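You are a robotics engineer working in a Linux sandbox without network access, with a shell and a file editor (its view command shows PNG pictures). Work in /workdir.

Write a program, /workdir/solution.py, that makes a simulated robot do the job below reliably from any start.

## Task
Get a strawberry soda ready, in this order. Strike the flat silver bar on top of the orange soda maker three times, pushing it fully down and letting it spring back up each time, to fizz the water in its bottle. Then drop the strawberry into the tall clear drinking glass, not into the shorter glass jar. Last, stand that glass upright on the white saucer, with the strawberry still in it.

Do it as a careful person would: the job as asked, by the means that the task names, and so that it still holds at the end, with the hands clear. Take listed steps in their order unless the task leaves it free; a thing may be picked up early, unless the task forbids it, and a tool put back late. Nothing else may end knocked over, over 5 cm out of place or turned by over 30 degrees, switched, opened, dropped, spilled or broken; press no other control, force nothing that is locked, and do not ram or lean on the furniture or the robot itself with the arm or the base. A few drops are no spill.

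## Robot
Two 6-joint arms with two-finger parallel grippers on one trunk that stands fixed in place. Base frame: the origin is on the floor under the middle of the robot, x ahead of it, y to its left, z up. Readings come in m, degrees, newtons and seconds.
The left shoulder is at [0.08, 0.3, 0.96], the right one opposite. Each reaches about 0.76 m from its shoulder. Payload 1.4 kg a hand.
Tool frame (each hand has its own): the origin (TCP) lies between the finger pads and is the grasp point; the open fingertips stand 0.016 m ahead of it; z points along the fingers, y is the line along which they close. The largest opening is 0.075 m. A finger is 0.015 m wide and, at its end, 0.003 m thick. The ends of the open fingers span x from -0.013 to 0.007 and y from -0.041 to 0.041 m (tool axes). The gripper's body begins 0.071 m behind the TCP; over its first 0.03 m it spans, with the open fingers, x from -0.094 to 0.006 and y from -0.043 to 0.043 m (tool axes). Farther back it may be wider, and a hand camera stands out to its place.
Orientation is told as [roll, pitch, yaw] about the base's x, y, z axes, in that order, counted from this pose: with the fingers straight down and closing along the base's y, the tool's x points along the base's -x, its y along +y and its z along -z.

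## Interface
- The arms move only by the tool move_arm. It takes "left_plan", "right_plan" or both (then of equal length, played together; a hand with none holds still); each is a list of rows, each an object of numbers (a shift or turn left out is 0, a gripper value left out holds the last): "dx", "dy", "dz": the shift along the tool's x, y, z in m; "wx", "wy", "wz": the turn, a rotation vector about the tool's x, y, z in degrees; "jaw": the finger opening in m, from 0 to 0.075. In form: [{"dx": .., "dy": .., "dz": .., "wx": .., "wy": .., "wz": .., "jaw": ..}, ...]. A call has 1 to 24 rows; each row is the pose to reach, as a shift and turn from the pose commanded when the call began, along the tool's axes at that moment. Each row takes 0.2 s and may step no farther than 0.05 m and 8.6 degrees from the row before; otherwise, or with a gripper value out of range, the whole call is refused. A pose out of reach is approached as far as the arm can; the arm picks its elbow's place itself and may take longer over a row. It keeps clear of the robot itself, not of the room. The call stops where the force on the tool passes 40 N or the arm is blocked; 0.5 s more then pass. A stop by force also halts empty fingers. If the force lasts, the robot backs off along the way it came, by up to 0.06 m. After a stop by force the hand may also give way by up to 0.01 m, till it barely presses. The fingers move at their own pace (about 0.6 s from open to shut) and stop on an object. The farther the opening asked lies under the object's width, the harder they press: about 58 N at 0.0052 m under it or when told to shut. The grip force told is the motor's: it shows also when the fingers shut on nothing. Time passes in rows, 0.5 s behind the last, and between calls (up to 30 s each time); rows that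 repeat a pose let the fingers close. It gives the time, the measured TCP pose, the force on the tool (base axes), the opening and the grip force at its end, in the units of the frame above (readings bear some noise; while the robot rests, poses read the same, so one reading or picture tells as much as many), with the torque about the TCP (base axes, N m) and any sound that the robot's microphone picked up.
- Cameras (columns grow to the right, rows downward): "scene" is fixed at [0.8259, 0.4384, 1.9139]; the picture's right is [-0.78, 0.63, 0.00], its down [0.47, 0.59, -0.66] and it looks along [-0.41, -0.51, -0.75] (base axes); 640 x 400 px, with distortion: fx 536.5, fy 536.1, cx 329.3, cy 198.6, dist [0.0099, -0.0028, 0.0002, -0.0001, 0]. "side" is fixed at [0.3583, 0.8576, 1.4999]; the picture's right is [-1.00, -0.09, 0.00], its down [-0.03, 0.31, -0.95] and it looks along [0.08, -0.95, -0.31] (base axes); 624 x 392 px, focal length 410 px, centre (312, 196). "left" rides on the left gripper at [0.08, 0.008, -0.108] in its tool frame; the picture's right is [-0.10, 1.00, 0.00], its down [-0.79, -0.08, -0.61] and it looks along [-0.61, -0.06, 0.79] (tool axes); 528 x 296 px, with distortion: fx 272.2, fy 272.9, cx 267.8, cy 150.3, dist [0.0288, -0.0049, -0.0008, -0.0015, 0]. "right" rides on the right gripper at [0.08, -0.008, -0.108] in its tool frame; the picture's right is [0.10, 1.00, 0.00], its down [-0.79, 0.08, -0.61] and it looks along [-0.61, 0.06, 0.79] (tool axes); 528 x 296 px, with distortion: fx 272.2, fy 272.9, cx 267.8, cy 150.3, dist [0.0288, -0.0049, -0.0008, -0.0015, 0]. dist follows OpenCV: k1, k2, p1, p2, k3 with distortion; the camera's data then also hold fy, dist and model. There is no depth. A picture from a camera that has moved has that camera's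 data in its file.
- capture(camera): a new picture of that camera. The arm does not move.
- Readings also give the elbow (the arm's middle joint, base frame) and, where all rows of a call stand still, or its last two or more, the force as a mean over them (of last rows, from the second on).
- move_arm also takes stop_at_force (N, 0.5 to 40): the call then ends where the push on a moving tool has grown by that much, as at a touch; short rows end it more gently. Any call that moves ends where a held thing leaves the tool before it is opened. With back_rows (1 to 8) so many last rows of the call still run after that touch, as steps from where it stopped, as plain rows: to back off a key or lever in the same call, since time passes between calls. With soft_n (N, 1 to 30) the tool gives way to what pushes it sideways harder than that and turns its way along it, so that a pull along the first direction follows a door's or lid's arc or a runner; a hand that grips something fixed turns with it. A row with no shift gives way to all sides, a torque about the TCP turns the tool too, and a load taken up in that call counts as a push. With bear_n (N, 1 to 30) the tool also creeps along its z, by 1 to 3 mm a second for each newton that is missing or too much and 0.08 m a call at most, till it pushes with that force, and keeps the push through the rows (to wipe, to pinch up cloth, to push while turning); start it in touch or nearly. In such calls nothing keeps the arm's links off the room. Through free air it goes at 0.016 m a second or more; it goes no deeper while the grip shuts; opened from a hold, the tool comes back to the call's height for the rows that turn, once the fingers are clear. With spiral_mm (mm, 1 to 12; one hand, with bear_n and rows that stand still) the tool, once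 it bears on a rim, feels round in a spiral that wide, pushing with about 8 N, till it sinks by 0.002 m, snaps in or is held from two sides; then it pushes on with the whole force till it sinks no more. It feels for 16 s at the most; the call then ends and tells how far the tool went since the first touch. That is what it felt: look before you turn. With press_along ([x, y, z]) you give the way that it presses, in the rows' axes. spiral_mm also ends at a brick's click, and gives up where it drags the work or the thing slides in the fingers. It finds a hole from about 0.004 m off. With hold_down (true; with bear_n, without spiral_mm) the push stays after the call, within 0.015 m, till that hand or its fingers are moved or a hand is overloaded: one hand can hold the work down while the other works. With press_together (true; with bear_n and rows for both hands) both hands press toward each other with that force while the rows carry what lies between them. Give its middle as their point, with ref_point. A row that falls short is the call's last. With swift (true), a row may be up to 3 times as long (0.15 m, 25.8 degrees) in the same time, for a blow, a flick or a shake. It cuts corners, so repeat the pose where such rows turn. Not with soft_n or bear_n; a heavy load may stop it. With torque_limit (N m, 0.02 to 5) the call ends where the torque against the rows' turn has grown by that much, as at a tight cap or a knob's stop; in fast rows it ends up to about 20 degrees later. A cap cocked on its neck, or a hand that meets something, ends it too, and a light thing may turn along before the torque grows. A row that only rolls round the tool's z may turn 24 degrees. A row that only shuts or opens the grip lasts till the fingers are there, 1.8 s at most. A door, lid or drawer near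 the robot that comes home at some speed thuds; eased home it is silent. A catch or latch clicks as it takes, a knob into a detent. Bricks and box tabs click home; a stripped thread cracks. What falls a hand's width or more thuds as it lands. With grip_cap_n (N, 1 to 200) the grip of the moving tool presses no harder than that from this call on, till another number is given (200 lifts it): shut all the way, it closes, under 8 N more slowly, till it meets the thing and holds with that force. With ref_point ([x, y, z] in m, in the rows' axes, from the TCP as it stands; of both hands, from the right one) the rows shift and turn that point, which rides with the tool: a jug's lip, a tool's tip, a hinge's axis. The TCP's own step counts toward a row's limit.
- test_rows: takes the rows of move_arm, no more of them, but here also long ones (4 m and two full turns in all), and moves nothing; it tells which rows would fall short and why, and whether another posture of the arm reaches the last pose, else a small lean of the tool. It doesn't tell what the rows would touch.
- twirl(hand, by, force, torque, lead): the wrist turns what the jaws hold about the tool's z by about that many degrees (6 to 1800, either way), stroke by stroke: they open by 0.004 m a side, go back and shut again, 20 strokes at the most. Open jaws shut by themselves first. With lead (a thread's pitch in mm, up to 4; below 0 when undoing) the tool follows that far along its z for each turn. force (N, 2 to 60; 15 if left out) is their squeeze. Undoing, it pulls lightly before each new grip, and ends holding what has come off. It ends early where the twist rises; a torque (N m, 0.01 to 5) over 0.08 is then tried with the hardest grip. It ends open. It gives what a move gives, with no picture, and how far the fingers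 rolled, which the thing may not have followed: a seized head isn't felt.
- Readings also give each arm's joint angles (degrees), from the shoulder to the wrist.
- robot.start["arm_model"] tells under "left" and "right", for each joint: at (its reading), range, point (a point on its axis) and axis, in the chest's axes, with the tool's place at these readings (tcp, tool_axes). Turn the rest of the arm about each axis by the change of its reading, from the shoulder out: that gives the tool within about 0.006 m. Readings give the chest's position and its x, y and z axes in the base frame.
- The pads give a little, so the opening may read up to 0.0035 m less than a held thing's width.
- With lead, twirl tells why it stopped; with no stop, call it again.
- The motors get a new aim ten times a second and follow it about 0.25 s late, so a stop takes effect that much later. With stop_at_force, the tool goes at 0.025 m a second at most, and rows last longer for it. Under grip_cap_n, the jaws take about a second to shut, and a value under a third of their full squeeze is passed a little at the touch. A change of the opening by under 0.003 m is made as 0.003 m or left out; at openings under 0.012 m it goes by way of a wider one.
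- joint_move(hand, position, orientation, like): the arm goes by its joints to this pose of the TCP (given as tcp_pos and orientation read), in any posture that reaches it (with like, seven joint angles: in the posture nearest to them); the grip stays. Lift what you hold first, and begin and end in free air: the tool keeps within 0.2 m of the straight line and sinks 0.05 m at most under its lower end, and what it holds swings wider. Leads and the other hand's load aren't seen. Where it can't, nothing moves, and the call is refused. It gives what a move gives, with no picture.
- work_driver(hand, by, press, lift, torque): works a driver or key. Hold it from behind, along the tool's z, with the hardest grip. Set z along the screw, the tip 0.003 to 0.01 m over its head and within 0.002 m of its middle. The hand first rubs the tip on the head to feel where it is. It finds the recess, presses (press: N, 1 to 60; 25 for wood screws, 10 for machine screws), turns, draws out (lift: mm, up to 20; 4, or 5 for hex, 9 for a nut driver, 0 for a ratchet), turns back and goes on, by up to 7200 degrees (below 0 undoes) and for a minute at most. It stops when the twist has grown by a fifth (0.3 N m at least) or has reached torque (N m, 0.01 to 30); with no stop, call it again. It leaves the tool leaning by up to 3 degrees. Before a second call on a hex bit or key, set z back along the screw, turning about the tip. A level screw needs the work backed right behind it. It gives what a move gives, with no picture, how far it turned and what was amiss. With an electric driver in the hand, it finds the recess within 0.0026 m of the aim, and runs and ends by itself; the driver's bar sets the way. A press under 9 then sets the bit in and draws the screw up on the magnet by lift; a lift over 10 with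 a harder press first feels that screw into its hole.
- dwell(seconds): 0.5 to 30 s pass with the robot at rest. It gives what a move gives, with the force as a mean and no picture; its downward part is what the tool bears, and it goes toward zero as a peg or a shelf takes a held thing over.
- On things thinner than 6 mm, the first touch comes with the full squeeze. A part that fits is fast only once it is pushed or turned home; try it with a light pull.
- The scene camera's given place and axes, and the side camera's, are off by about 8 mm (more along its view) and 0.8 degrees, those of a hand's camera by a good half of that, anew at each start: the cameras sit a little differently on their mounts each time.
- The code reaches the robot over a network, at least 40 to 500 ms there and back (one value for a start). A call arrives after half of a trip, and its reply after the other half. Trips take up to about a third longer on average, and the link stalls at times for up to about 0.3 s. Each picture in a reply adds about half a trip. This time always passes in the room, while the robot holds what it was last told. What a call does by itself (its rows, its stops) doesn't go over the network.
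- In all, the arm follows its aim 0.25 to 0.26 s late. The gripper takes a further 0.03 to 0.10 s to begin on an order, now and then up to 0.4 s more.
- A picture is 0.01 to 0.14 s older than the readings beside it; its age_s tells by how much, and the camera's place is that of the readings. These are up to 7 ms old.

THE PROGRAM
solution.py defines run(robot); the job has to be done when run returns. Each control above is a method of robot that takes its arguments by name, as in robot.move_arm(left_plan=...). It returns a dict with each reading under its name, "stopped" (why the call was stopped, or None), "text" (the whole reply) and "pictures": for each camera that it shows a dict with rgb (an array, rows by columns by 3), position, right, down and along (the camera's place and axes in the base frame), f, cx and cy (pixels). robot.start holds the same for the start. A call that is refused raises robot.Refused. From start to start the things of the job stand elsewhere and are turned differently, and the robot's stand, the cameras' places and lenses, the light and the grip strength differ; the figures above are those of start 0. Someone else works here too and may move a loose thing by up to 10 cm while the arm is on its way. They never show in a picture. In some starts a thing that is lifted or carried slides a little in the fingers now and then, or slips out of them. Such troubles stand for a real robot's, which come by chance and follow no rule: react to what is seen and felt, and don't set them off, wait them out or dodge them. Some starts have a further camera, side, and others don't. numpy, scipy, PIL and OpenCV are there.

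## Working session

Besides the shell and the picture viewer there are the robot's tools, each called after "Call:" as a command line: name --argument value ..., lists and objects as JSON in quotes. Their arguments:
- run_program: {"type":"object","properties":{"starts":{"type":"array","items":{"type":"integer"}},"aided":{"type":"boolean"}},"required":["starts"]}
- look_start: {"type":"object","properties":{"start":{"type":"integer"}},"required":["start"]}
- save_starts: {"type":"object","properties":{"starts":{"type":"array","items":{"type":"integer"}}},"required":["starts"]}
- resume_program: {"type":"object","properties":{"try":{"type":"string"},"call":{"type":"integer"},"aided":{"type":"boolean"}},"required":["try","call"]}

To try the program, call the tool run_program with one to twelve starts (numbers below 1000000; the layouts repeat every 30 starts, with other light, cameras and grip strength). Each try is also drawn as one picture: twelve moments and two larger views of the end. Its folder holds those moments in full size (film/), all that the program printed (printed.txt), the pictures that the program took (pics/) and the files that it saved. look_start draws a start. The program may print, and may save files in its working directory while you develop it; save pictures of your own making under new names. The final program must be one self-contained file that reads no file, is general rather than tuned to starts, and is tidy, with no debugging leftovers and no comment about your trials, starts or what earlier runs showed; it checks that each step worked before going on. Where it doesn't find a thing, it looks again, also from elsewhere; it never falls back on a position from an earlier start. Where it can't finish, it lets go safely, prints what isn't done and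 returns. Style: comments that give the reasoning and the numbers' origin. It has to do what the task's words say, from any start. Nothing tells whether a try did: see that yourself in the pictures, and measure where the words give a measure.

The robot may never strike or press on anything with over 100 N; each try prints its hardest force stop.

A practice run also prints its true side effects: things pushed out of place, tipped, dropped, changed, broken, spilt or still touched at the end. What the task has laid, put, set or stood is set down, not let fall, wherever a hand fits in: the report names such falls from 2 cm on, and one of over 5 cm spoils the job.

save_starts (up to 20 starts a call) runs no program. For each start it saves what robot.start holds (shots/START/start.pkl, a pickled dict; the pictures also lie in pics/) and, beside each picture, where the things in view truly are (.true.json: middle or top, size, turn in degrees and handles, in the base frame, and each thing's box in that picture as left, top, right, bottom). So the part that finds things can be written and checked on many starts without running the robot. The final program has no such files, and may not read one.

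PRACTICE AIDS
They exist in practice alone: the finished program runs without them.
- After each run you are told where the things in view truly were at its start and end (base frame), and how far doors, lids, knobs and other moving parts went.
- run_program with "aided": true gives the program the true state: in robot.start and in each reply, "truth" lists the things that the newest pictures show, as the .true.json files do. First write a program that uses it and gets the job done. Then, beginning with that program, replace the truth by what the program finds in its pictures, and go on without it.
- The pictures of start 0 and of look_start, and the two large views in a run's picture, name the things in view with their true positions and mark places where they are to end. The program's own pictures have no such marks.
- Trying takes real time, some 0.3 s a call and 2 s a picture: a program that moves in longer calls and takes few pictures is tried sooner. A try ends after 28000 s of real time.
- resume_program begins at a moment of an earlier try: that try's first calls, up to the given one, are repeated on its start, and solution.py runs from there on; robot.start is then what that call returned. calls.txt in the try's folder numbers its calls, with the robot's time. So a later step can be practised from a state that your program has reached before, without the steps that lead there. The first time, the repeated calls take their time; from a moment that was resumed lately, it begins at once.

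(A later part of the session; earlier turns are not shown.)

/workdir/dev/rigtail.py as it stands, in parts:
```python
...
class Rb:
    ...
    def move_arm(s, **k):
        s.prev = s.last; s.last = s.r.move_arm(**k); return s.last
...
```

```bash
cd /workdir; sed -n 900,1362p solution.py
```

```text
        """A pose whose camera has the thing whole in view, between and just under the fingertips."""
        heading = arm.heading_to(place) + self.swerve
        if name == MAKER:
            return arm.steepest(place + BAR_END - 0.24 * toward(heading) - 0.04 * UP, heading, 50) or arm.drawn_in(heading)
        middle, off_fingers = (GLASS_HEIGHT / 2, 24 if arm.load else 28) if name == GLASS else (0.015, 23)
        for tilt in range(15, 56, 5):
            axes = attitude(heading, tilt)
            camera = axes @ CAMERA_AT
            back = (TRAVEL_HEIGHT + camera[2] - COUNTER - middle) * np.tan(np.radians(tilt + off_fingers))
            pose = flat(place - camera) - back * toward(heading) + TRAVEL_HEIGHT * UP, axes
            if arm.reaches(*pose):
                return pose
        return arm.drawn_in(heading)

    def spot(self, view, name, near, reach=NUDGED):
        """The thing in this picture, or None. Its place is kept."""
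        found = [sighting for sighting in FINDERS[name](view, near, reach) if self.may_be(name, view, sighting)]
        if not found or found[0].score < ENOUGH[name] * max(found[0].share, 0.45):
            # What lies behind a clear or white thing may hide it, so the next look is from elsewhere.
            self.swerve = {0: 20, 20: -20, -20: 0}[self.swerve]
            return None
        self.places[name] = found[0].place
        self.sought.discard(name)
        return found[0]

    def expect(self, view, name, near, within):
        """The thing, which has to be where the move that is under way was planned for."""
        seen = self.spot(view, name, near)
        if not seen or apart(seen.place, near) > within:
            raise Setback(f"the {name} isn't where it was")
        return seen

    def guesses(self, name):
        """Where to look for a thing: at its last place, then where one survey after another points."""
        last = self.places.get(name)
        if last is not None:
            yield last
            yield last - 0.08 * unit(flat(last - self.nearest(last).base))  # it may lie under the hand
        for _ in range(2):
            self.sought.add(name)
            if name not in self.surveyed:
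                self.survey()
            self.surveyed.remove(name)
            leads = self.leads(name)
            # Each miss makes the hand look from another side, and the best lead is worth all three.
            for lead in leads[:1] * 3 + leads[1:]:
                self.sought.add(name)
                yield lead

    def inspect(self, name, arm=None):
        """Go and see the thing from close by. Gives its sighting and the view."""
        for guess in self.guesses(name):
            for _ in range(3):
                looker = arm or self.nearest(guess)
                self.travel(looker, *self.vantage(looker, name, guess))
                view = looker.look()
                seen = self.spot(view, name, guess)
                if not seen:
                    break
                if apart(seen.place, guess) < 0.035:
                    return seen, view
                guess = seen.place
        raise Unfinished(f"the {name} is nowhere to be seen")

    def get_ready(self):
        for arm in self.arms:
            # The hands may hang in front of the counter's edge, so first straight up.
            arm.line(flat(arm.place) - [0.005, 0, 0] + max(arm.place[2], 1.01) * UP, attitude(0, 5))
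            self.working = arm
            self.park()
        for name in (MAKER, SAUCER, BERRY, GLASS):
            self.inspect(name)
        return True

    # Fizzing

    def fizz(self):
        maker, _ = self.inspect(MAKER)
        arm, heading = self.working, self.working.heading_to(maker.point(BAR_END))
        # A second look from just before the bar, where the hand's wrong tilt hardly matters.
        before = arm.steepest(maker.point(BAR_END) - 0.11 * toward(heading) - 0.015 * UP, heading, 65)
        if before is None:
            raise Setback("the bar is out of reach")
        arm.swing(*before, jaw=0.05)
        bar = self.expect(arm.look(), MAKER, maker.place, 0.06).point(BAR_END)
        # The fingers point a little up, so that their flat undersides meet the bar at its very end.
        # They start 0.048 over it and overlap it by 0.034; for more reach they point higher and overlap less.
        for beyond, tilt in (*itertools.product([0.008], (100, 105, 110, 115)), (0.002, 115), (-0.004, 115), (-0.004, 120)):
            place, axes = bar + beyond * toward(heading) + 0.048 * UP, attitude(heading, tilt)
            if arm.elbow(place, axes) > STRETCHED:
                break
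        # Nearly shut, so that the bar can't pass between them; and at their height before they go over it.
        arm.glide(place - 0.08 * toward(heading), axes, jaw=0.02)
        arm.settle(place - 0.05 * toward(heading), within=0.008)
        try:
            arm.settle(place, within=0.008)
            while self.strikes < 3:
                self.strike(arm, place, axes)
        finally:
            arm.shift(arm.place - 0.08 * toward(heading), pace=0.03)
        return True

    def strike(self, arm, place, axes):
        """One blow, from this pose down to the bar's stop and up again."""
        heading, tilt = heading_and_tilt(axes)
        # The bar clicks halfway, and stops 0.02 down, where it needs some 5 N. The soft arm gives that
        # only when held back by up to 0.07, while it yields backward and its wrist by 12 degrees. So it is
        # aimed that far past the stop, and it is no mishap if it calls itself blocked after resting there.
        # Three rows make 0.2 m/s; with two, the hand meets the stop with over 40 N.
        down = flat(arm.aim[0]) + (place[2] - 0.12) * UP + 0.012 * toward(heading), attitude(heading, tilt - 12)
        replies = [arm.follow(straight(arm.aim, down, 0.05), swift=True)]
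        if arm.place[2] < place[2] - 0.09:
            raise Setback("the fingers went past the bar")
        if not replies[0]["stopped"] and arm.place[2] < down[0][2] + 0.075:
            replies.append(arm.follow([(flat(down[0]) + (arm.place[2] - 0.083) * UP, down[1])], swift=True))
        clicked = any("click" in reply["text"] for reply in replies)
        self.strikes += clicked
        # Back at the height at which they came in, the fingers leave the bar free to spring right up.
        arm.line(place + 0.01 * UP, axes, pace=0.045)
        arm.hang_free()
        arm.settle(place, within=0.008)
        if not clicked:
            raise Setback("the bar didn't click")

    # The strawberry

    def plan_berry_grip(self, arms, berry):
        """The best (arm, gripping pose, pose just before it) that keeps the hand off the other things."""
        others = [GLASS, SAUCER] if apart(berry, self.places[SAUCER]) > SAUCER_RADIUS else [GLASS]
        best, least = None, np.inf
        # Tilted by over 45 degrees, the hand's camera would be down on the counter.
        for arm, swerve, tilt in itertools.product(arms, range(-105, 106, 15), range(0, 46, 5)):
            heading = arm.heading_to(berry) + swerve
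            axes = attitude(heading, tilt)
            grip = berry + BERRY_WAIST * UP - axes @ BERRY_PAD, axes
            before = grip[0] - 0.04 * axes[:, 2], axes
            cost = (abs(swerve) / 90 + abs(tilt - 20) / 30 + max(65 - arm.elbow(*grip), 0) / 30
                    + 5 * max(apart(arm.base, self.places[GLASS]) - 0.5, 0)
                    + sum(1.5 * max(np.cos(np.radians(2 * (heading - miss))), 0) for miss in self.misses))
            if cost > least or not (arm.reaches(*grip) and arm.reaches(*before) and arm.over(*before)):
                continue
            way = [grip, *straight(grip, before, 0.02), *straight(before, arm.over(*before), 0.03)]
            room = self.clearance(arm, way, BERRY_JAW, berry, *others)
            cost += 100 * max(0.025 - room, 0)
            if room > 0.002 and cost < least:
                best, least = (arm, grip, before), cost
        return best

    @staticmethod
    def straddle(arm, goal, sag):
        """Lower the open fingers round the berry, and end with their tips just clear of the counter."""
        # Straight down for the last bit, as tips that meet the counter while going forward wedge.
        arm.settle(goal + 0.012 * UP, within=0.003)
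        # In free air the aim sinks up to 0.009 more than the hand does; well beyond that, the tips have touched.
        for _ in range(9):
            if arm.place[2] > goal[2] - 0.004 and arm.aim[0][2] - arm.place[2] > sag - 0.011:
                arm.shift(arm.place - 0.004 * UP)
        # Fingers that shut on the counter jam and then lurch, which crushes the berry. A light touch
        # can't be felt, but a hand that has risen by more than its links flex is free.
        lowest = arm.place[2]
        for _ in range(16):
            if arm.place[2] > lowest + 0.0008:
                return
            arm.shift(arm.place + 0.002 * UP)
        raise Setback("the hand is caught")

    def pick_berry(self):
        plan = self.plan_berry_grip(self.arms, self.places[BERRY])
        berry = self.inspect(BERRY, plan and plan[0])[0].place
        if apart(berry, self.places[GLASS]) < GLASS_RADIUS:
            raise Setback("the strawberry seems to be in the glass after all")
        plan = self.plan_berry_grip([self.working], berry) or self.plan_berry_grip(self.arms, berry)
        # Once dropped or pushed it lies on its side, and rolls away unless taken from above.
        if plan is None or self.handled and apart(berry, self.places[GLASS]) < 0.11:
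            self.put_glass_aside()
            raise Setback("the glass was in the way")
        arm, grip, before = plan
        self.travel(arm, *arm.over(*before), jaw=BERRY_JAW)
        arm.line(before[0] + 0.01 * UP, before[1])
        sag = arm.aim[0][2] - arm.place[2]
        goal = grip[0] + self.expect(arm.look(), BERRY, berry, 0.03).place - berry
        arm.settle(goal - 0.025 * grip[1][:, 2], within=0.004)
        self.misses.append(heading_and_tilt(grip[1])[0])
        # Two good looks from this close agree within 0.006; more means that one of them has misjudged it.
        goal = grip[0] + self.expect(arm.look(), BERRY, berry + goal - grip[0], 0.008).place - berry
        self.handled = True
        self.straddle(arm, goal, sag)
        # It is 0.027 across and 0.0305 long, and 5 N is under the 7 N that would dent it.
        arm.pinch(BERRY, 5, 0.02, 0.0305)
        # Held by its ends it tends to squirt out, so other headings are tried first.
        if arm.gap > 0.028 and len(self.misses) < 3:
            arm.release(BERRY_JAW)
            raise Setback("the strawberry lies lengthwise between the fingers")
        # It goes straight up at first, for the counter's edge may be close behind it.
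        arm.shift(arm.place + 0.03 * UP, pace=0.015)
        self.misses = []

    def lay_berry(self, arm, spots):
        """Lay the berry on the first of these spots that the hand gets at."""
        for spot in spots:
            plan = self.plan_berry_grip([arm], spot)
            if plan:
                _, grip, before = plan
                self.travel(arm, *arm.over(*before))
                arm.line(*before)
                arm.settle(grip[0] + 0.006 * UP, within=0.004)
                arm.release(BERRY_JAW)
                self.places[BERRY] = spot
                return
        raise Unfinished("there is no room to lay the strawberry down")

    def release_berry(self, arm):
        """Bring the berry just over the rim and let go, if the glass is still seen under it."""
        glass, _ = self.inspect(GLASS, arm)
        heading = arm.heading_to(glass.place) + self.swerve
        # At 25 degrees or more, the gripper's body hardly juts out beyond the glass.
        pose = arm.steepest(flat(glass.point(GLASS_HEIGHT * UP)) + (TRAVEL_HEIGHT + 0.01) * UP, heading, 25)
        if pose is None or heading_and_tilt(pose[1])[1] > 75:
            self.lay_berry(arm, self.free_spots(GLASS, SAUCER))
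            raise Setback("the glass is out of this arm's reach")
        arm.glide(*pose)
        arm.settle(glass.point((GLASS_HEIGHT + 0.035) * UP) - arm.axes @ BERRY_PAD, within=0.003)
        glass = self.expect(arm.look(), GLASS, glass.place, 0.025)
        arm.settle(glass.point((GLASS_HEIGHT + 0.035) * UP) - arm.axes @ BERRY_PAD, within=0.005)
        arm.release(arm.gap + 0.015)

    def see_berry_in(self, glass, view):
        self.berry_in = False
        # Bright light on the glass may leave the berry in it only a third as red.
        for berry in (berry for redness in (1, 0.6, 0.35) for berry in find_berries(view, glass.place, 0.1, redness)):
            # Where the line of sight meets the level at which a berry lies in the glass. Inside,
            # that is within 0.014 of the axis; outside, 0.036 or more from it.
            ray, up = berry.place + BERRY_RADIUS * UP - view.eye, glass.axes[:, 2]
            middle = glass.point((GLASS_FLOOR + BERRY_RADIUS) * UP)
            off = np.linalg.norm(view.eye + ray * ((middle - view.eye) @ up) / (ray @ up) - middle)
            if off < 0.026 and berry.score > 0.3:
                self.berry_in, self.places[BERRY] = True, glass.place
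        return self.berry_in

    def drop_berry(self):
        arm = next((arm for arm in self.arms if arm.load), None)
        if arm is None:
            if self.see_berry_in(*self.inspect(GLASS)):
                return True
            self.pick_berry()
            arm = self.working
        try:
            self.release_berry(arm)
        finally:
            self.places[BERRY] = flat(arm.place) + COUNTER * UP  # whether it was let go or slipped out
        return False

    # The glass

    def glass_poses(self, arm, foot):
        """The best (gripping pose, pose before it) for a glass that stands or is to stand here, or None."""
        best, least = None, np.inf
        for swerve, tilt in itertools.product(range(-60, 61, 10), (50, 55, 60)):
            heading = arm.heading_to(foot) + swerve
            grip = foot + GLASS_WAIST * UP, attitude(heading, tilt)
            before = grip[0] - 0.065 * toward(heading), grip[1]
            cost = abs(swerve - self.swerve) / 40 + abs(tilt - 55) / 10
            # Sagging under the glass, the hand is aimed up to 0.025 higher than it carries.
            if cost > least or not (arm.reaches(grip[0] + (CARRY_LIFT + 0.025) * UP, grip[1])
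                                    and arm.reaches(*before) and arm.over(*before)):
                continue
            room = self.clearance(arm, [grip, before], WIDE_OPEN, foot, SAUCER)
            cost += 100 * max(0.02 - room, 0)
            if room > 0.002 and cost < least:
                best, least = (grip, before), cost
        return best

    def carrier(self, goal):
        """The arm that takes the glass there with the least stretch, and its heading there; or None."""
        glass = self.places[GLASS]
        for arm in sorted(self.arms, key=lambda arm: max(apart(arm.base, glass), apart(arm.base, goal))):
            poses = self.glass_poses(arm, glass) and self.glass_poses(arm, goal)
            if poses:
                return arm, heading_and_tilt(poses[0][1])[0]
        return None

    def sight_saucer(self, arm, heading):
        """See the saucer from about the pose that will stand the glass on it, where the arm errs alike."""
        planned = self.places[SAUCER]
        saucer, _ = self.inspect(SAUCER, arm)
        if apart(saucer.place, planned) > 0.04:
            raise Setback("the saucer isn't where it was")
        for back, swerve in itertools.product((0.075, 0.115), (0, -15, 15, -30, 30)):
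            # Any closer or higher, and the saucer leaves the picture.
            low = (saucer.place - back * toward(heading + swerve) + (GLASS_WAIST + 0.015) * UP,
                   attitude(heading + swerve, 55))
            if (arm.reaches(*low) and arm.over(*low)
                    and self.clearance(arm, [low], WIDE_OPEN, saucer.place, GLASS) > 0.02):
                self.travel(arm, *arm.over(*low))
                arm.line(*low)
                return self.expect(arm.look(), SAUCER, saucer.place, 0.03)
        return saucer

    def grip_glass(self, arm):
        """Slide the open fingers round the glass, with 0.004 to spare a side, and shut them."""
        planned = self.inspect(GLASS, arm)[0].place
        poses = self.glass_poses(arm, planned)
        if poses is None:
            raise Setback("the glass is out of this arm's reach")
        grip, before = poses
        self.travel(arm, *arm.over(*before))
        arm.line(before[0] + 0.005 * UP, before[1])
        self.at_glass = True
        for back in (0.055, 0.04, 0.0):
            glass = self.expect(arm.look(), GLASS, planned, 0.035)
            arm.settle(glass.point(GLASS_WAIST * UP) - back * unit(grip[0] - before[0]), within=0.0015 if back else 0.004)
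        arm.grip(GLASS, 25, 0.06, 0.074)
        # The fingers have centred it between them.
        self.hold = Hold((glass.place - arm.place) @ arm.axes * [1, 0, 1], heading_and_tilt(arm.axes)[1])

    def carry_glass(self, arm, goal, heading):
        """Lift the glass and take it over the goal, in short hops with a look before each."""
        start = flat(arm.place + arm.axes @ self.hold.foot) + self.places[GLASS][2] * UP
        # The appliances stand at the back, so it goes sideways at the nearer of the two distances.
        near, far = sorted((start, goal), key=lambda place: place[0])
        corners = np.array([start, [near[0], far[1], far[2]], goal])
        count = 2 + int(np.abs(goal - start).sum() / 0.06)
        for place, turn in zip(along(corners, count), np.linspace(heading_and_tilt(arm.axes)[0], heading, count)):
            if self.berry_in:
                self.hold.watch(arm)
            arm.settle(*self.hold.pose(place + CARRY_LIFT * UP, turn), within=0.008)
            if self.berry_in and apart(place, self.places[SAUCER]) > SAUCER_RADIUS + GLASS_RADIUS + 0.02:
                self.places[GLASS] = place  # the latest spot where it can be put down

    def lower_glass(self, arm, place, heading):
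        """Bring the glass from its carrying height down onto this place."""
        if self.berry_in:
            self.hold.watch(arm)
        arm.settle(*self.hold.pose(place + 0.03 * UP, heading), within=0.003)
        over = self.hold.pose(place + 0.015 * UP, heading)
        arm.shift(*over)
        self.touch_down(arm, *over)

    @staticmethod
    def touch_down(arm, over, axes):
        """Sink straight down from this pose till what is under the glass has taken its weight."""
        # The glass weighs the hand down by up to 0.02, so the aim goes on that far after the touch.
        sag = arm.aim[0][2] - arm.place[2]
        for _ in range(14):
            arm.shift(flat(over) + (arm.place[2] - 0.007) * UP, axes)
            if arm.aim[0][2] - arm.place[2] < sag - 0.022:
                break

    def leave_glass(self, arm):
        arm.release(WIDE_OPEN)
        self.at_glass = False
        arm.shift(arm.place - 0.07 * toward(heading_and_tilt(arm.axes)[0]), pace=0.012)

    def stand_glass(self, arm, spot, heading):
        """Stand the held glass on a bare spot of the counter."""
        self.carry_glass(arm, spot, heading)
        self.lower_glass(arm, spot, heading)
        self.places[GLASS] = spot
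        self.leave_glass(arm)

    def put_glass_aside(self):
        """Stand the glass near the middle, where it is in nothing's way and both arms reach it."""
        for spot in self.free_spots(BERRY, SAUCER):
            carrier = self.carrier(spot)
            if carrier:
                self.grip_glass(carrier[0])
                return self.stand_glass(carrier[0], spot, carrier[1])
        raise Unfinished("no hand can get at the glass")

    def place_glass(self):
        glass, view = self.inspect(GLASS)
        if not self.see_berry_in(glass, view):
            self.persist(self.drop_berry)
            return False
        if apart(glass.place, self.places[SAUCER]) < 0.05:
            # The glass stands flat within 0.014 of the saucer's middle; beyond, it leans on the slope.
            saucer = self.spot(view, SAUCER, glass.place)
            if saucer and apart(saucer.place, glass.place) < 0.014:
                return True
        if not any(self.glass_poses(arm, self.places[SAUCER]) for arm in self.arms):
            self.inspect(SAUCER)
            raise Setback("no hand can get at the saucer")
        carrier = self.carrier(self.places[SAUCER])
        if carrier is None:
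            self.put_glass_aside()
            return False
        arm, heading = carrier
        saucer = self.sight_saucer(arm, heading)
        self.grip_glass(arm)
        self.carry_glass(arm, saucer.place, heading)
        self.lower_glass(arm, saucer.point(SAUCER_FLOOR * UP), heading)
        # Only this low does the camera see the saucer again, half of it and through the glass.
        self.expect(arm.look().trust(saucer), SAUCER, saucer.place, 0.018)
        self.places[GLASS] = self.places[BERRY] = saucer.place
        self.leave_glass(arm)
        return False

    # The whole

    def put_glass_back(self):
        """A glass that a setback has left in the hand goes down where that is safe, or else where it is."""
        arm = self.working
        if arm is None or arm.load != GLASS:
            return
        self.hold.setbacks += 1
        # With no berry in it to watch, a slide shows only when the glass meets the counter and stops the arm.
        if self.berry_in and self.hold.setbacks < 5:
            return self.stand_glass(arm, self.places[GLASS], heading_and_tilt(arm.axes)[0])
        self.places[GLASS] = flat(arm.place + arm.axes @ self.hold.foot) + COUNTER * UP
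        with contextlib.suppress(Setback):  # a stop on the way down means that it stands, too
            self.touch_down(arm, arm.place, arm.axes)
        self.leave_glass(arm)

    def draw_back(self):
        """A low, empty hand opens and draws back the way it came."""
        arm = self.working
        if arm is None or arm.load:
            return
        if self.at_glass:
            self.leave_glass(arm)
        elif arm.place[2] < COUNTER + GLASS_HEIGHT:
            arm.release(np.clip(arm.gap, BERRY_JAW, WIDE_OPEN))
            arm.shift(arm.place - 0.03 * arm.axes[:, 2])

    def persist(self, step):
        """Repeat a step till it sees that it is done."""
        trouble, self.swerve = "it doesn't look done", 0
        for _ in range(12):
            try:
                self.put_glass_back()
                if step():
                    return
            except Setback as setback:
                trouble = setback
                with contextlib.suppress(Setback):
                    self.draw_back()
        raise Unfinished(trouble)

    def finish(self):
        """Put down the berry if it is still held, and take the hands away."""
        for arm in self.arms:
            if arm.load == BERRY:
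                self.lay_berry(arm, [self.places[BERRY], *self.free_spots(GLASS, SAUCER)])
        if self.working:
            self.park()
        return True


def run(robot):
    job = Job(robot)
    steps = [("find the things", job.get_ready), ("strike the bar three times", job.fizz),
             ("drop the strawberry into the glass", job.drop_berry),
             ("stand the glass on the saucer", job.place_glass)]
    try:
        while steps:
            job.persist(steps[0][1])
            steps.pop(0)
    except (Unfinished, robot.Refused) as trouble:
        print(f"Not done: {'; '.join(name for name, _ in steps)} ({trouble}).")
    try:
        job.persist(job.finish)
    except (Unfinished, robot.Refused) as trouble:
        print(f"The hands aren't clear ({trouble}).")
```

```bash
cd /workdir; cat dev/build.sh; sed -n 1,60p dev/devtail.py; cat > solution.py <<'EOF'
def run(robot):
    s = robot.start
    print(s["text"][:1800])
    print({k: s[k] for k in s if k.startswith("left_") or k == "stopped"})
    print([t for t in s.get("truth", []) if "soda" in str(t).lower()])
EOF
```

```text
#!/bin/bash
# dev: with harness;  final: without
cd /workdir/dev
if [ "$1" = final ]; then cat p[0-9]_*.py | grep -v '#DEV' > ../solution.py; else cat p[0-9]_*.py devtail.py > ../solution.py; fi
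python3 -c "import ast;ast.parse(open('/workdir/solution.py').read())" && wc -l ../solution.py


# ---- development harness ----
import pickle, traceback, time
_LOG = []; _T = {}
def _fmt(x):
    if isinstance(x, (float, np.floating)): return f'{x:.4f}'
    if isinstance(x, np.ndarray): return str(x.round(4).tolist())
    if isinstance(x, dict): return '{' + ', '.join(f'{k}: {_fmt(v)}' for k, v in x.items()) + '}'
    if isinstance(x, (list, tuple)): return '[' + ', '.join(map(_fmt, x)) + ']'
    return str(x)
_NAMES = {'glass': 'water glass', 'saucer': 'saucer', 'strawberry': 'strawberry', 'soda maker': 'soda maker lever'}
def note(*a, view=None, found=None):
    extra = ''
    if view is not None:
        _LOG.append(('spot', a[0], dict(eye=view.eye, picture=view.picture, open=np.packbits(view.open), doubt=view.doubt), [vars(f) for f in found], dict(_T)))
        if _NAMES.get(a[0]) in _T: extra = ' true ' + str(_T[_NAMES[a[0]]]['centre'])
    _LOG.append(('note', ' '.join(map(_fmt, a)) + extra))
def lever(): return _T.get('soda maker lever', {}).get('now')
RESCUE = False
def rescue(view, name, near, reach, found):
    if not RESCUE or name not in (GLASS, SAUCER) or _NAMES[name] not in _T: return found
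    c = np.array(_T[_NAMES[name]]['centre']) - [0, 0, 0.055 if name == GLASS else 0.012]
    good = bool(found) and found[0].score >= ENOUGH[name] * max(found[0].share, 0.5)
    if good and apart(found[0].place, c) < 0.04: return found
    if apart(c, near) > 0.04:
        if good: note('RESCUE false', name)
        return []
    note('RESCUE', name); found = FINDERS[name](view, c, 0.02)
    for f in found: f.score = 1
    return found
class _Robot:
    def __init__(s, r): s.r = r; s.start = r.start; s.Refused = r.Refused; s.n = 0; _LOG.append(('call', 'start', {}, r.start)); s.truth(r.start)
    def truth(s, reply): _T.update({t['name']: t for t in reply.get('truth', [])})
    def __getattr__(s, name):
        def call(**kw):
            reply = getattr(s.r, name)(**kw); s.n += 1; s.truth(reply); _LOG.append(('call', name, kw, reply))
            return reply
        return call
_run = run
def run(robot):
    t0 = time.process_time()
    try: _run(_Robot(robot))
    except Exception: print(traceback.format_exc())
    finally:
        print('cpu', round(time.process_time() - t0)); pickle.dump(_LOG, open('log.pkl', 'wb'))
```

Call:
resume_program --try "123_start156" --call 52 --aided true

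```text
start 156: the program ran to its end; ended at 95 s after 0 calls; force stops 0; side effects: none; picture: runs/124_start156/film.png
truly, at the start (base frame, m): soda maker lever middle [0.766, 0.22, 1.245], turned to -0.0 degrees (shut 0.0, open 8.0); strawberry middle [0.459, 0.263, 0.905], turned 101.0 degrees; water glass middle [0.55, 0.098, 0.945], turned -168.0 degrees; saucer middle [0.492, 0.396, 0.902], turned -27.0 degrees; berry bowl middle [0.53, -0.5, 0.916], turned 90.0 degrees; spoon drawer middle [0.601, -0.135, 0.748], slid to 0.0 (shut 0.0, open 0.359); utensil drawer middle [0.6, 0.45, 0.748], slid to 0.0 (shut 0.0, open 0.359); scrub brush middle [0.51, 0.64, 0.925], turned 90.0 degrees; ice maker water jug middle [0.709, -0.256, 0.995], turned -90.0 degrees; soda maker bottle middle [0.73, 0.22, 1.012], turned -90.0 degrees; ice bin middle [0.71, -0.144, 0.965], turned -90.0 degrees
truly, at the end (base frame, m): soda maker lever middle [0.766, 0.22, 1.245], turned to -0.0 degrees (shut 0.0, open 8.0); strawberry middle [0.459, 0.263, 0.905], turned 101.0 degrees; water glass middle [0.55, 0.098, 0.945], turned -168.0 degrees; saucer middle [0.492, 0.396, 0.902], turned -27.0 degrees; soda maker seal middle [0.73, 0.22, 1.138], slid to -0.0 (shut 0.0, open 0.008); soda maker middle [0.78, 0.22, 1.055], turned -90.0 degrees; soda maker bottle middle [0.73, 0.22, 1.012], turned -90.0 degrees; water filter crock middle [0.78, 0.5, 1.143], turned -90.0 degrees; berry bowl middle [0.53, -0.5, 0.916], turned 90.0 degrees; gravity water filter middle [0.78, 0.5, 0.989], turned -90.0 degrees; filtered water jug middle [0.765, 0.5, 0.964], turned -90.0 degrees
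truly, parts that move: soda maker lever turns from 0 (shut) to 8 (open) degrees: -0 at the start, -0 to 1.5 on the way, -0 at the end; spoon drawer slides from 0 (shut) to 359 (open) mm: 0 at the start, 0 to 0 on the way, 0 at the end; utensil drawer slides from 0 (shut) to 359 (open) mm: 0 at the start, 0 to 0 on the way, 0 at the end; soda maker seal slides from 0 (shut) to 8 (open) mm: -0 at the start, -0 to 1.4 on the way, -0 at the end
time_s: 95.2
left_tcp_pos: [0.717, 0.2185, 1.2684]
left_orientation: [179.6, -79.1, 173.7]
left_force: [6.1, -2.0, 2.5]
left_wrist_torque: [0.02, 0.08, 0.01]
left_finger_gap: 0.0199
left_grasp_force: 0.1
left_joint angles: [7.2, 39.3, 0.0, 40.7, -0.8, 90.5, -0.2]
left_elbow: [0.2459, 0.276, 1.1639]
right_tcp_pos: [0.2651, -0.442, 1.1093]
right_orientation: [-0.3, -24.8, -34.8]
right_force: [0.1, -0.1, -0.3]
right_wrist_torque: [-0.03, 0.02, -0.04]
right_finger_gap: 0.075
right_grasp_force: 0.0
right_joint angles: [-34.5, -10.8, 0.0, 84.5, 81.6, 90.4, 0.2]
right_elbow: [0.0361, -0.2829, 1.219]
left joints allow a turn about the tool's z of: [110.0, -110.0]
chest position: [0.0001, 0.0, 0.9601]
chest axes: [[1.0, 0.0, 0.0], [0.0, 1.0, 0.0], [0.0, 0.0, 1.0]]
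stops so far: 1
{'stopped': None, 'left_tcp_pos': [0.717, 0.2185, 1.2684], 'left_orientation': [179.6, -79.1, 173.7], 'left_force': [6.1, -2.0, 2.5], 'left_wrist_torque': [0.02, 0.08, 0.01], 'left_finger_gap': 0.0199, 'left_grasp_force': 0.1, 'left_joint angles': [7.2, 39.3, 0.0, 40.7, -0.8, 90.5, -0.2], 'left_elbow': [0.2459, 0.276, 1.1639]}
[{'name': 'soda maker lever', 'centre': [0.766, 0.22, 1.245], 'handles': [[0.69, 0.22, 1.252]], 'moves': 'turns', 'axis': [0.0, -1.0, 0.0], 'pivot': [0.83, 0.22, 1.235], 'now': -0.0, 'shut_open': [0.0, 8.0]}, {'name': 'soda maker seal', 'centre': [0.73, 0.22, 1.138], 'moves': 'slides', 'axis': [0.0, 0.0, -1.0], 'now': -0.0, 'shut_open': [0.0, 0.008]}, {'name': 'soda maker', 'centre': [0.78, 0.22, 1.055], 'size': [0.13, 0.24, 0.33], 'yaw': -90.0, 'tilt': 0, 'foot_top_z': [0.89, 1.22]}, {'name': 'soda maker bottle', 'centre': [0.73, 0.22, 1.012], 'size': [0.08, 0.08, 0.205], 'yaw': -90.0, 'tilt': 0, 'foot_top_z': [0.91, 1.115]}]
```

```bash
cd /workdir; cat > solution.py <<'EOF'
import numpy as np
from scipy.spatial.transform import Rotation as R
D = np.diag([-1.0, 1.0, -1.0])
def run(robot):
    s = robot.start
    print({k: s[k] for k in s if k.startswith("left_") or k == "stopped"})
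    print(s["text"][-60:])
    print([t.get('now') for t in s.get("truth", []) if t['name'] == "soda maker lever"])
EOF
ls dev; sed -n 1,40p dev/log.py
```

```text
build.sh
common.py
devtail.py
e1.py
e2.py
e3.py
e4.py
e5.py
ed.py
ev.pkl
ev.py
evs.py
explib.py
f1.py
f2.py
fizzonly.py
force.py
force2.py
force3.py
force4.py
log.py
m0.png
m1.png
m2.png
m3.png
m4.png
mk2.py
mkreplay.py
mkset.py
mods.py
o.png
o1.png
o2.png
old
p0_head.py
p1_vis.py
p2_find.py
p3_arm.py
p4_job.py
replay72.py
rig12.py
rig13.py
rig14.py
rig15.py
rig16.py
rig17.py
rig18.py
rig19.py
rig20.py
rig21.py
rig22.py
rig23.py
rig24.py
rig25.py
rig26.py
rig27.py
rig28.py
rig29.py
rig30.py
rig31.py
rigtail.py
sets
sets.py
show.py
showlog.py
summ.py
surveys.pkl
t1.py
t10.py
t100.py
t101.py
t102.py
t103.py
t104.py
t105.py
t106.py
t107.py
t108.pkl
t108.py
t109.py
t11.py
t110.py
t111.py
t112.py
t113.py
t114.pkl
t114.py
t115.pkl
t115.py
t116.py
t117.py
t118.py
t119.py
t12.py
t120.out
t120.py
t121.pkl
t121.py
t122.pkl
t122.py
t13.py
t14.py
t15.py
t16.py
t17.py
t18.py
t19.py
t2.py
t20.py
t21.py
t22.pkl
t22.py
t23.py
t24.py
t25.py
t26.py
t27.py
t28.py
t29.py
t3.py
t30.py
t31.py
t32.py
t33.py
t34.py
t35.py
t4.py
t40.py
t41.py
t42.py
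t43.py
t44.py
t45.py
t46.py
t47.py
t48.py
t5.py
t50.py
t51.py
t52.py
t53.py
t54.py
t55.py
t56.py
t57.py
t58.py
t59.py
t6.py
t60.py
t61.py
t62.py
t63.py
t64.py
t65.py
t66.py
t67.py
t68.py
t69.py
t7.py
t70.py
t71.py
t72.py
t73.py
t8.py
t80.py
t81.py
t9.py
t90.pkl
t90.py
t91.py
t92.py
t93.py
t94.py
t95.py
t96.py
t97.py
t98.py
t99.py
tl.py
v0.py
v1.py
v2.py
v3.py
x1.py
x_head.py
x_tail.py
z.png
import pickle,sys,numpy as np,glob
def getlog(d):
    d=d if '/' in d else sorted(glob.glob(f'/workdir/runs/*{d}'))[-1]
    return pickle.load(open(d+'/log.pkl','rb'))
if __name__=='__main__':
    L=getlog(sys.argv[1]); full=len(sys.argv)>2; n=-1; lo,hi=(map(int,sys.argv[2:4]) if len(sys.argv)>3 else (0,9999))
    for e in L:
        if e[0]=='call':
            n+=1; r=e[3]
            if e[1]=='move_arm' and lo<=n<=hi:
                side='left' if 'left_plan' in e[2] else 'right'
                ex=[l for l in r['text'].split('\n') if not l.startswith(('left_','right_','chest','time_s')) and 'joints allow' not in l and l.strip() and not l.startswith(('stops so far','stopped in'))]
                if full or ex or r['stopped']: print(f'  #{n} t{r["time_s"]}',side[0],len(e[2][side+'_plan']),r[side+'_tcp_pos'],r[side+'_orientation'],'gap',r[side+'_finger_gap'],r[side+'_grasp_force'],r['stopped'] or '',[x[:150] for x in ex] or '')
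        elif e[0]=='note' and lo<=n<=hi and e[1]!='survey': print(f'#{n}',e[1][:230])
```

Call:
resume_program --try "123_start156" --call 51 --aided true

```text
start 156: the program ran to its end; ended at 94 s after 0 calls; force stops 0; side effects: none; picture: runs/125_start156/film.png
truly, at the start (base frame, m): soda maker lever middle [0.766, 0.22, 1.245], turned to -0.0 degrees (shut 0.0, open 8.0); strawberry middle [0.459, 0.263, 0.905], turned 101.0 degrees; water glass middle [0.55, 0.098, 0.945], turned -168.0 degrees; saucer middle [0.492, 0.396, 0.902], turned -27.0 degrees; berry bowl middle [0.53, -0.5, 0.916], turned 90.0 degrees; spoon drawer middle [0.601, -0.135, 0.748], slid to 0.0 (shut 0.0, open 0.359); utensil drawer middle [0.6, 0.45, 0.748], slid to 0.0 (shut 0.0, open 0.359); scrub brush middle [0.51, 0.64, 0.925], turned 90.0 degrees; ice maker water jug middle [0.709, -0.256, 0.995], turned -90.0 degrees; soda maker bottle middle [0.73, 0.22, 1.012], turned -90.0 degrees; ice bin middle [0.71, -0.144, 0.965], turned -90.0 degrees
truly, at the end (base frame, m): soda maker lever middle [0.766, 0.22, 1.245], turned to -0.0 degrees (shut 0.0, open 8.0); strawberry middle [0.459, 0.263, 0.905], turned 101.0 degrees; water glass middle [0.55, 0.098, 0.945], turned -168.0 degrees; saucer middle [0.492, 0.396, 0.902], turned -27.0 degrees; soda maker seal middle [0.73, 0.22, 1.138], slid to -0.0 (shut 0.0, open 0.008); soda maker middle [0.78, 0.22, 1.055], turned -90.0 degrees; soda maker bottle middle [0.73, 0.22, 1.012], turned -90.0 degrees; berry bowl middle [0.53, -0.5, 0.916], turned 90.0 degrees; water filter crock middle [0.78, 0.5, 1.143], turned -90.0 degrees; gravity water filter middle [0.78, 0.5, 0.989], turned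 -90.0 degrees
truly, parts that move: soda maker lever turns from 0 (shut) to 8 (open) degrees: -0 at the start, -0 to 1.5 on the way, -0 at the end; spoon drawer slides from 0 (shut) to 359 (open) mm: 0 at the start, 0 to 0 on the way, 0 at the end; utensil drawer slides from 0 (shut) to 359 (open) mm: 0 at the start, 0 to 0 on the way, 0 at the end; soda maker seal slides from 0 (shut) to 8 (open) mm: -0 at the start, -0 to 1.4 on the way, -0 at the end
{'stopped': None, 'left_tcp_pos': [0.7179, 0.2155, 1.2656], 'left_orientation': [179.6, -78.7, 173.5], 'left_force': [-4.7, 0.3, -3.6], 'left_wrist_torque': [-0.03, -0.11, -0.08], 'left_finger_gap': 0.0199, 'left_grasp_force': 0.1, 'left_joint angles': [7.5, 39.0, 0.0, 42.4, -2.7, 90.7, -0.2], 'left_elbow': [0.2439, 0.276, 1.1649]}
0.0, 0.0], [0.0, 1.0, 0.0], [0.0, 0.0, 1.0]]
stops so far: 1
[-0.0]
```

```bash
cd /workdir; cat > solution.py <<'EOF'
import numpy as np
from scipy.spatial.transform import Rotation as R
D = np.diag([-1.0, 1.0, -1.0])
def show(tag, r):
    ex=[l for l in r['text'].split('\n') if not l.startswith(('left_','right_','chest','time_s')) and 'joints allow' not in l and l.strip()]
    print(tag, r['time_s'], r['left_tcp_pos'], r['left_orientation'], r['left_force'], r['stopped'], ex, [t.get('now') for t in r.get("truth", []) if t['name'] == "soda maker lever"])
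def run(robot):
    show('start', robot.start)
EOF
```

```text
(no output)
```

Call:
resume_program --try "123_start156" --call 50 --aided true

```text
start 156: the program ran to its end; ended at 94 s after 0 calls; force stops 0; side effects: fizzer lever is still touched; picture: runs/126_start156/film.png
truly, at the start (base frame, m): soda maker lever middle [0.766, 0.22, 1.245], turned to -0.0 degrees (shut 0.0, open 8.0); strawberry middle [0.459, 0.263, 0.905], turned 101.0 degrees; water glass middle [0.55, 0.098, 0.945], turned -168.0 degrees; saucer middle [0.492, 0.396, 0.902], turned -27.0 degrees; berry bowl middle [0.53, -0.5, 0.916], turned 90.0 degrees; spoon drawer middle [0.601, -0.135, 0.748], slid to 0.0 (shut 0.0, open 0.359); utensil drawer middle [0.6, 0.45, 0.748], slid to 0.0 (shut 0.0, open 0.359); scrub brush middle [0.51, 0.64, 0.925], turned 90.0 degrees; ice maker water jug middle [0.709, -0.256, 0.995], turned -90.0 degrees; soda maker bottle middle [0.73, 0.22, 1.012], turned -90.0 degrees; ice bin middle [0.71, -0.144, 0.965], turned -90.0 degrees
truly, at the end (base frame, m): soda maker lever middle [0.765, 0.22, 1.243], turned to 1.5 degrees (shut 0.0, open 8.0); strawberry middle [0.459, 0.263, 0.905], turned 101.0 degrees; water glass middle [0.55, 0.098, 0.945], turned -168.0 degrees; saucer middle [0.492, 0.396, 0.902], turned -27.0 degrees; soda maker seal middle [0.73, 0.22, 1.136], slid to 0.0014 (shut 0.0, open 0.008); soda maker middle [0.78, 0.22, 1.055], turned -90.0 degrees; soda maker bottle middle [0.73, 0.22, 1.012], turned -90.0 degrees; water filter crock middle [0.78, 0.5, 1.143], turned -90.0 degrees; berry bowl middle [0.53, -0.5, 0.916], turned 90.0 degrees; gravity water filter middle [0.78, 0.5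, 0.989], turned -90.0 degrees; filtered water jug middle [0.765, 0.5, 0.964], turned -90.0 degrees
truly, parts that move: soda maker lever turns from 0 (shut) to 8 (open) degrees: -0 at the start, -0 to 1.5 on the way, 1.5 at the end; spoon drawer slides from 0 (shut) to 359 (open) mm: 0 at the start, 0 to 0 on the way, 0 at the end; utensil drawer slides from 0 (shut) to 359 (open) mm: 0 at the start, 0 to 0 on the way, 0 at the end; soda maker seal slides from 0 (shut) to 8 (open) mm: -0 at the start, -0 to 1.4 on the way, 1.4 at the end
start 93.5 [0.7166, 0.2164, 1.2431] [-179.9, -72.3, 173.1] [0.0, -1.0, 0.6] stopped in row 3 (left hand): the arm was blocked (hand on something outside); the commanded pose is now the measured one ['heard: click', 'stops so far: 1', 'stopped in row 3 (left hand): the arm was blocked (hand on something outside); the commanded pose is now the measured one'] [1.5]
```

Call:
resume_program --try "123_start156" --call 49 --aided true

```text
start 156: the program ran to its end; ended at 92 s after 0 calls; force stops 0; side effects: none; picture: runs/127_start156/film.png
truly, at the start (base frame, m): soda maker lever middle [0.766, 0.22, 1.245], turned to -0.0 degrees (shut 0.0, open 8.0); strawberry middle [0.459, 0.263, 0.905], turned 101.0 degrees; water glass middle [0.55, 0.098, 0.945], turned -168.0 degrees; saucer middle [0.492, 0.396, 0.902], turned -27.0 degrees; berry bowl middle [0.53, -0.5, 0.916], turned 90.0 degrees; spoon drawer middle [0.601, -0.135, 0.748], slid to 0.0 (shut 0.0, open 0.359); utensil drawer middle [0.6, 0.45, 0.748], slid to 0.0 (shut 0.0, open 0.359); scrub brush middle [0.51, 0.64, 0.925], turned 90.0 degrees; ice maker water jug middle [0.709, -0.256, 0.995], turned -90.0 degrees; soda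 maker bottle middle [0.73, 0.22, 1.012], turned -90.0 degrees; ice bin middle [0.71, -0.144, 0.965], turned -90.0 degrees
truly, at the end (base frame, m): soda maker lever middle [0.766, 0.22, 1.245], turned to -0.0 degrees (shut 0.0, open 8.0); strawberry middle [0.459, 0.263, 0.905], turned 101.0 degrees; water glass middle [0.55, 0.098, 0.945], turned -168.0 degrees; saucer middle [0.492, 0.396, 0.902], turned -27.0 degrees; soda maker seal middle [0.73, 0.22, 1.138], slid to -0.0 (shut 0.0, open 0.008); soda maker middle [0.78, 0.22, 1.055], turned -90.0 degrees; soda maker bottle middle [0.73, 0.22, 1.012], turned -90.0 degrees; berry bowl middle [0.53, -0.5, 0.916], turned 90.0 degrees; water filter crock middle [0.78, 0.5, 1.143], turned -90.0 degrees; gravity water filter middle [0.78, 0.5, 0.989], turned -90.0 degrees
truly, parts that move: soda maker lever turns from 0 (shut) to 8 (open) degrees: -0 at the start, -0 to -0 on the way, -0 at the end; spoon drawer slides from 0 (shut) to 359 (open) mm: 0 at the start, 0 to 0 on the way, 0 at the end; utensil drawer slides from 0 (shut) to 359 (open) mm: 0 at the start, 0 to 0 on the way, 0 at the end; soda maker seal slides from 0 (shut) to 8 (open) mm: -0 at the start, -0 to -0 on the way, -0 at the end
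start 91.9 [0.7115, 0.2163, 1.2759] [-178.8, -74.6, 172.0] [-6.8, 0.7, -3.3] None [] [-0.0]
```

```bash
cd /workdir; cat > solution.py <<'EOF'
import numpy as np
from scipy.spatial.transform import Rotation as R
D = np.diag([-1.0, 1.0, -1.0])
def show(tag, r):
    ex=[l[:70] for l in r['text'].split('\n') if not l.startswith(('left_','right_','chest','time_s')) and 'joints allow' not in l and l.strip()]
    print(tag, r['time_s'], r['left_tcp_pos'], r['left_orientation'], r['left_force'], ex, [t.get('now') for t in r.get("truth", []) if t['name'] == "soda maker lever"])
def run(robot):
    s = robot.start
    show('start', s)
    A = R.from_euler("xyz", s["left_orientation"], degrees=True).as_matrix() @ D
    h = A[:, 2] * [1, 1, 0]; h /= np.linalg.norm(h)
    # rotation that lowers the fingertips
    sign = 1 if (A @ R.from_rotvec([0, 0.1, 0]).as_matrix())[2, 2] < A[2, 2] else -1
    for depth in (0.08, 0.09, 0.10, 0.11):
        d = A.T @ (0.012 * h - [0, 0, depth]); w = sign * 12.0
        rows = [dict(dx=d[0]*k/3, dy=d[1]*k/3, dz=d[2]*k/3, wy=w*k/3) for k in (1, 2, 3)]
        r = robot.move_arm(left_plan=rows, swift=True)
        show(f'down {depth}', r)
        if r['stopped']: break
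        b = -R.from_rotvec([0, np.radians(w), 0]).as_matrix().T @ d
        rows = [dict(dx=b[0]*k/3, dy=b[1]*k/3, dz=b[2]*k/3, wy=-w*k/3) for k in (1, 2, 3)]
        show('up', robot.move_arm(left_plan=rows))
EOF
```

```text
(no output)
```

Call:
resume_program --try "123_start156" --call 49 --aided true

```text
start 156: the program ran to its end; ended at 101 s after 7 calls; force stops 0; side effects: fizzer lever is still touched; picture: runs/128_start156/film.png
truly, at the start (base frame, m): soda maker lever middle [0.766, 0.22, 1.245], turned to -0.0 degrees (shut 0.0, open 8.0); strawberry middle [0.459, 0.263, 0.905], turned 101.0 degrees; water glass middle [0.55, 0.098, 0.945], turned -168.0 degrees; saucer middle [0.492, 0.396, 0.902], turned -27.0 degrees; berry bowl middle [0.53, -0.5, 0.916], turned 90.0 degrees; spoon drawer middle [0.601, -0.135, 0.748], slid to 0.0 (shut 0.0, open 0.359); utensil drawer middle [0.6, 0.45, 0.748], slid to 0.0 (shut 0.0, open 0.359); scrub brush middle [0.51, 0.64, 0.925], turned 90.0 degrees; ice maker water jug middle [0.709, -0.256, 0.995], turned -90.0 degrees; soda maker bottle middle [0.73, 0.22, 1.012], turned -90.0 degrees; ice bin middle [0.71, -0.144, 0.965], turned -90.0 degrees
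truly, at the end (base frame, m): soda maker lever middle [0.765, 0.22, 1.242], turned to 2.0 degrees (shut 0.0, open 8.0); strawberry middle [0.459, 0.263, 0.905], turned 101.0 degrees; water glass middle [0.55, 0.098, 0.945], turned -168.0 degrees; saucer middle [0.492, 0.396, 0.902], turned -27.0 degrees; soda maker seal middle [0.73, 0.22, 1.136], slid to 0.0019 (shut 0.0, open 0.008); soda maker middle [0.78, 0.22, 1.055], turned -90.0 degrees; soda maker bottle middle [0.73, 0.22, 1.012], turned -90.0 degrees; water filter crock middle [0.78, 0.5, 1.143], turned -90.0 degrees; berry bowl middle [0.53, -0.5, 0.916], turned 90.0 degrees; gravity water filter middle [0.78, 0.5, 0.989], turned -90.0 degrees; filtered water jug middle [0.765, 0.5, 0.964], turned -90.0 degrees
truly, parts that move: soda maker lever turns from 0 (shut) to 8 (open) degrees: -0 at the start, -0 to 7.3 on the way, 2 at the end; spoon drawer slides from 0 (shut) to 359 (open) mm: 0 at the start, 0 to 0 on the way, 0 at the end; utensil drawer slides from 0 (shut) to 359 (open) mm: 0 at the start, 0 to 0 on the way, 0 at the end; soda maker seal slides from 0 (shut) to 8 (open) mm: -0 at the start, -0 to 6.8 on the way, 1.9 at the end
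start 91.9 [0.7115, 0.2163, 1.2759] [-178.8, -74.6, 172.0] [-6.8, 0.7, -3.3] [] [-0.0]
down 0.08 93.0 [0.7171, 0.2165, 1.2341] [-179.5, -81.1, 172.6] [-5.4, 1.0, 0.8] [] [3.4]
up 94.2 [0.716, 0.2161, 1.2645] [179.9, -75.9, 173.3] [-2.4, 0.2, -1.6] [] [-0.0]
down 0.09 95.4 [0.7201, 0.2152, 1.2294] [179.2, -80.1, 174.0] [4.8, 0.7, 6.3] ['heard: click'] [5.4]
up 96.6 [0.7154, 0.2168, 1.2727] [179.7, -74.9, 173.5] [-6.4, 1.0, -4.8] [] [-0.0]
down 0.1 97.8 [0.722, 0.2154, 1.2251] [179.1, -78.6, 174.1] [3.0, -0.2, 7.5] ['heard: click'] [7.3]
up 98.9 [0.7165, 0.2157, 1.2669] [179.6, -75.2, 173.6] [-9.0, 1.2, -5.8] [] [-0.0]
down 0.11 100.7 [0.7188, 0.2158, 1.2426] [179.5, -73.5, 173.6] [0.6, 0.8, 1.9] ['heard: click', 'stops so far: 1', 'stopped in row 3 (left hand): the arm was blocked (hand on something o'] [1.9]
```

```bash
cd /workdir/dev && ./build.sh final && cmp ../solution.py old/final_c16b.py && echo restored
```

```text
1362 ../solution.py
restored
```

```bash
cd /workdir/runs; for k in 151 152 153 154 155 156 157 158 159 160; do echo $k $(ls 123_start$k/pics/*.png | wc -l) pics $(tail -1 123_start$k/calls.txt); done; ls 123_start156/pics/*.png | xargs -n1 basename | tr '\n' ' '; echo; ls 123_start157/pics/*.png | xargs -n1 basename | tr '\n' ' '; echo; ls 123_start160/pics/*.png | xargs -n1 basename | tr '\n' ' '
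cat > /tmp/sheet.py <<'EOF'
import sys,glob,os,cv2,numpy as np
d,n,out=sys.argv[1],int(sys.argv[2]),sys.argv[3]
fs=[f for f in sorted(glob.glob(d+'/pics/*.png')) if 'left' in f or 'right' in f][-n:]
ims=[]
for f in fs:
    im=cv2.resize(cv2.imread(f),(352,197)); cv2.putText(im,os.path.basename(f)[:-4],(4,16),0,0.5,(0,255,255),1); ims.append(im)
while len(ims)%5: ims.append(np.zeros_like(ims[0]))
cv2.imwrite(out,np.vstack([np.hstack(ims[i:i+5]) for i in range(0,len(ims),5)]))
EOF
python3 /tmp/sheet.py 123_start156 30 /workdir/dev/s156.png; python3 /tmp/sheet.py 123_start157 30 /workdir/dev/s157.png; python3 /tmp/sheet.py 123_start160 25 /workdir/dev/s160.png
```

```text
151 45 pics 301 404.1 s move_arm
152 46 pics 253 369.2 s move_arm
153 43 pics 227 298.9 s move_arm
154 47 pics 209 302.9 s move_arm
155 46 pics 203 278.6 s move_arm
156 55 pics 348 455.0 s move_arm
157 50 pics 243 391.1 s move_arm
158 45 pics 221 351.8 s move_arm
159 46 pics 209 295.1 s move_arm
160 52 pics 244 329.4 s move_arm
000_left.png 000_right.png 000_scene.png 000_side.png 012_left.png 014_left.png 016_left.png 017_scene.png 018_side.png 023_right.png 025_right.png 027_right.png 028_scene.png 029_side.png 037_left.png 042_left.png 044_left.png 047_left.png 052_left.png 054_left.png 077_left.png 080_left.png 083_left.png 086_left.png 273_left.png 278_left.png 283_left.png 286_left.png 288_left.png 292_left.png 296_left.png 299_left.png 302_left.png 306_left.png 310_left.png 313_left.png 316_left.png 318_left.png 320_left.png 322_left.png 324_left.png 326_left.png 335_left.png 341_left.png 343_left.png 346_left.png 349_left.png 352_left.png 357_left.png 361_left.png 364_left.png 367_left.png 369_left.png 378_left.png 384_left.png 
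000_left.png 000_right.png 000_scene.png 000_side.png 012_left.png 014_left.png 017_left.png 018_scene.png 019_side.png 024_right.png 026_right.png 029_right.png 030_scene.png 031_side.png 040_left.png 045_left.png 048_left.png 051_left.png 056_left.png 058_left.png 087_left.png 089_left.png 093_left.png 098_left.png 101_left.png 103_left.png 107_left.png 110_left.png 202_left.png 207_left.png 210_left.png 213_left.png 218_left.png 220_left.png 222_left.png 225_left.png 228_left.png 232_left.png 235_left.png 240_left.png 243_left.png 246_left.png 250_left.png 252_left.png 254_left.png 256_left.png 258_left.png 260_left.png 270_left.png 275_left.png 
000_left.png 000_right.png 000_scene.png 000_side.png 012_left.png 014_left.png 017_left.png 018_scene.png 019_side.png 024_right.png 026_right.png 028_right.png 029_scene.png 030_side.png 038_left.png 043_left.png 046_left.png 049_left.png 052_left.png 057_left.png 060_left.png 089_left.png 091_left.png 095_left.png 098_left.png 176_left.png 185_left.png 191_left.png 194_left.png 196_left.png 199_left.png 203_left.png 206_left.png 213_left.png 219_left.png 221_left.png 224_left.png 228_left.png 231_left.png 234_left.png 239_left.png 243_left.png 246_left.png 248_left.png 250_left.png 252_left.png 254_left.png 256_left.png 258_left.png 260_left.png 271_left.png 276_left.png 
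```

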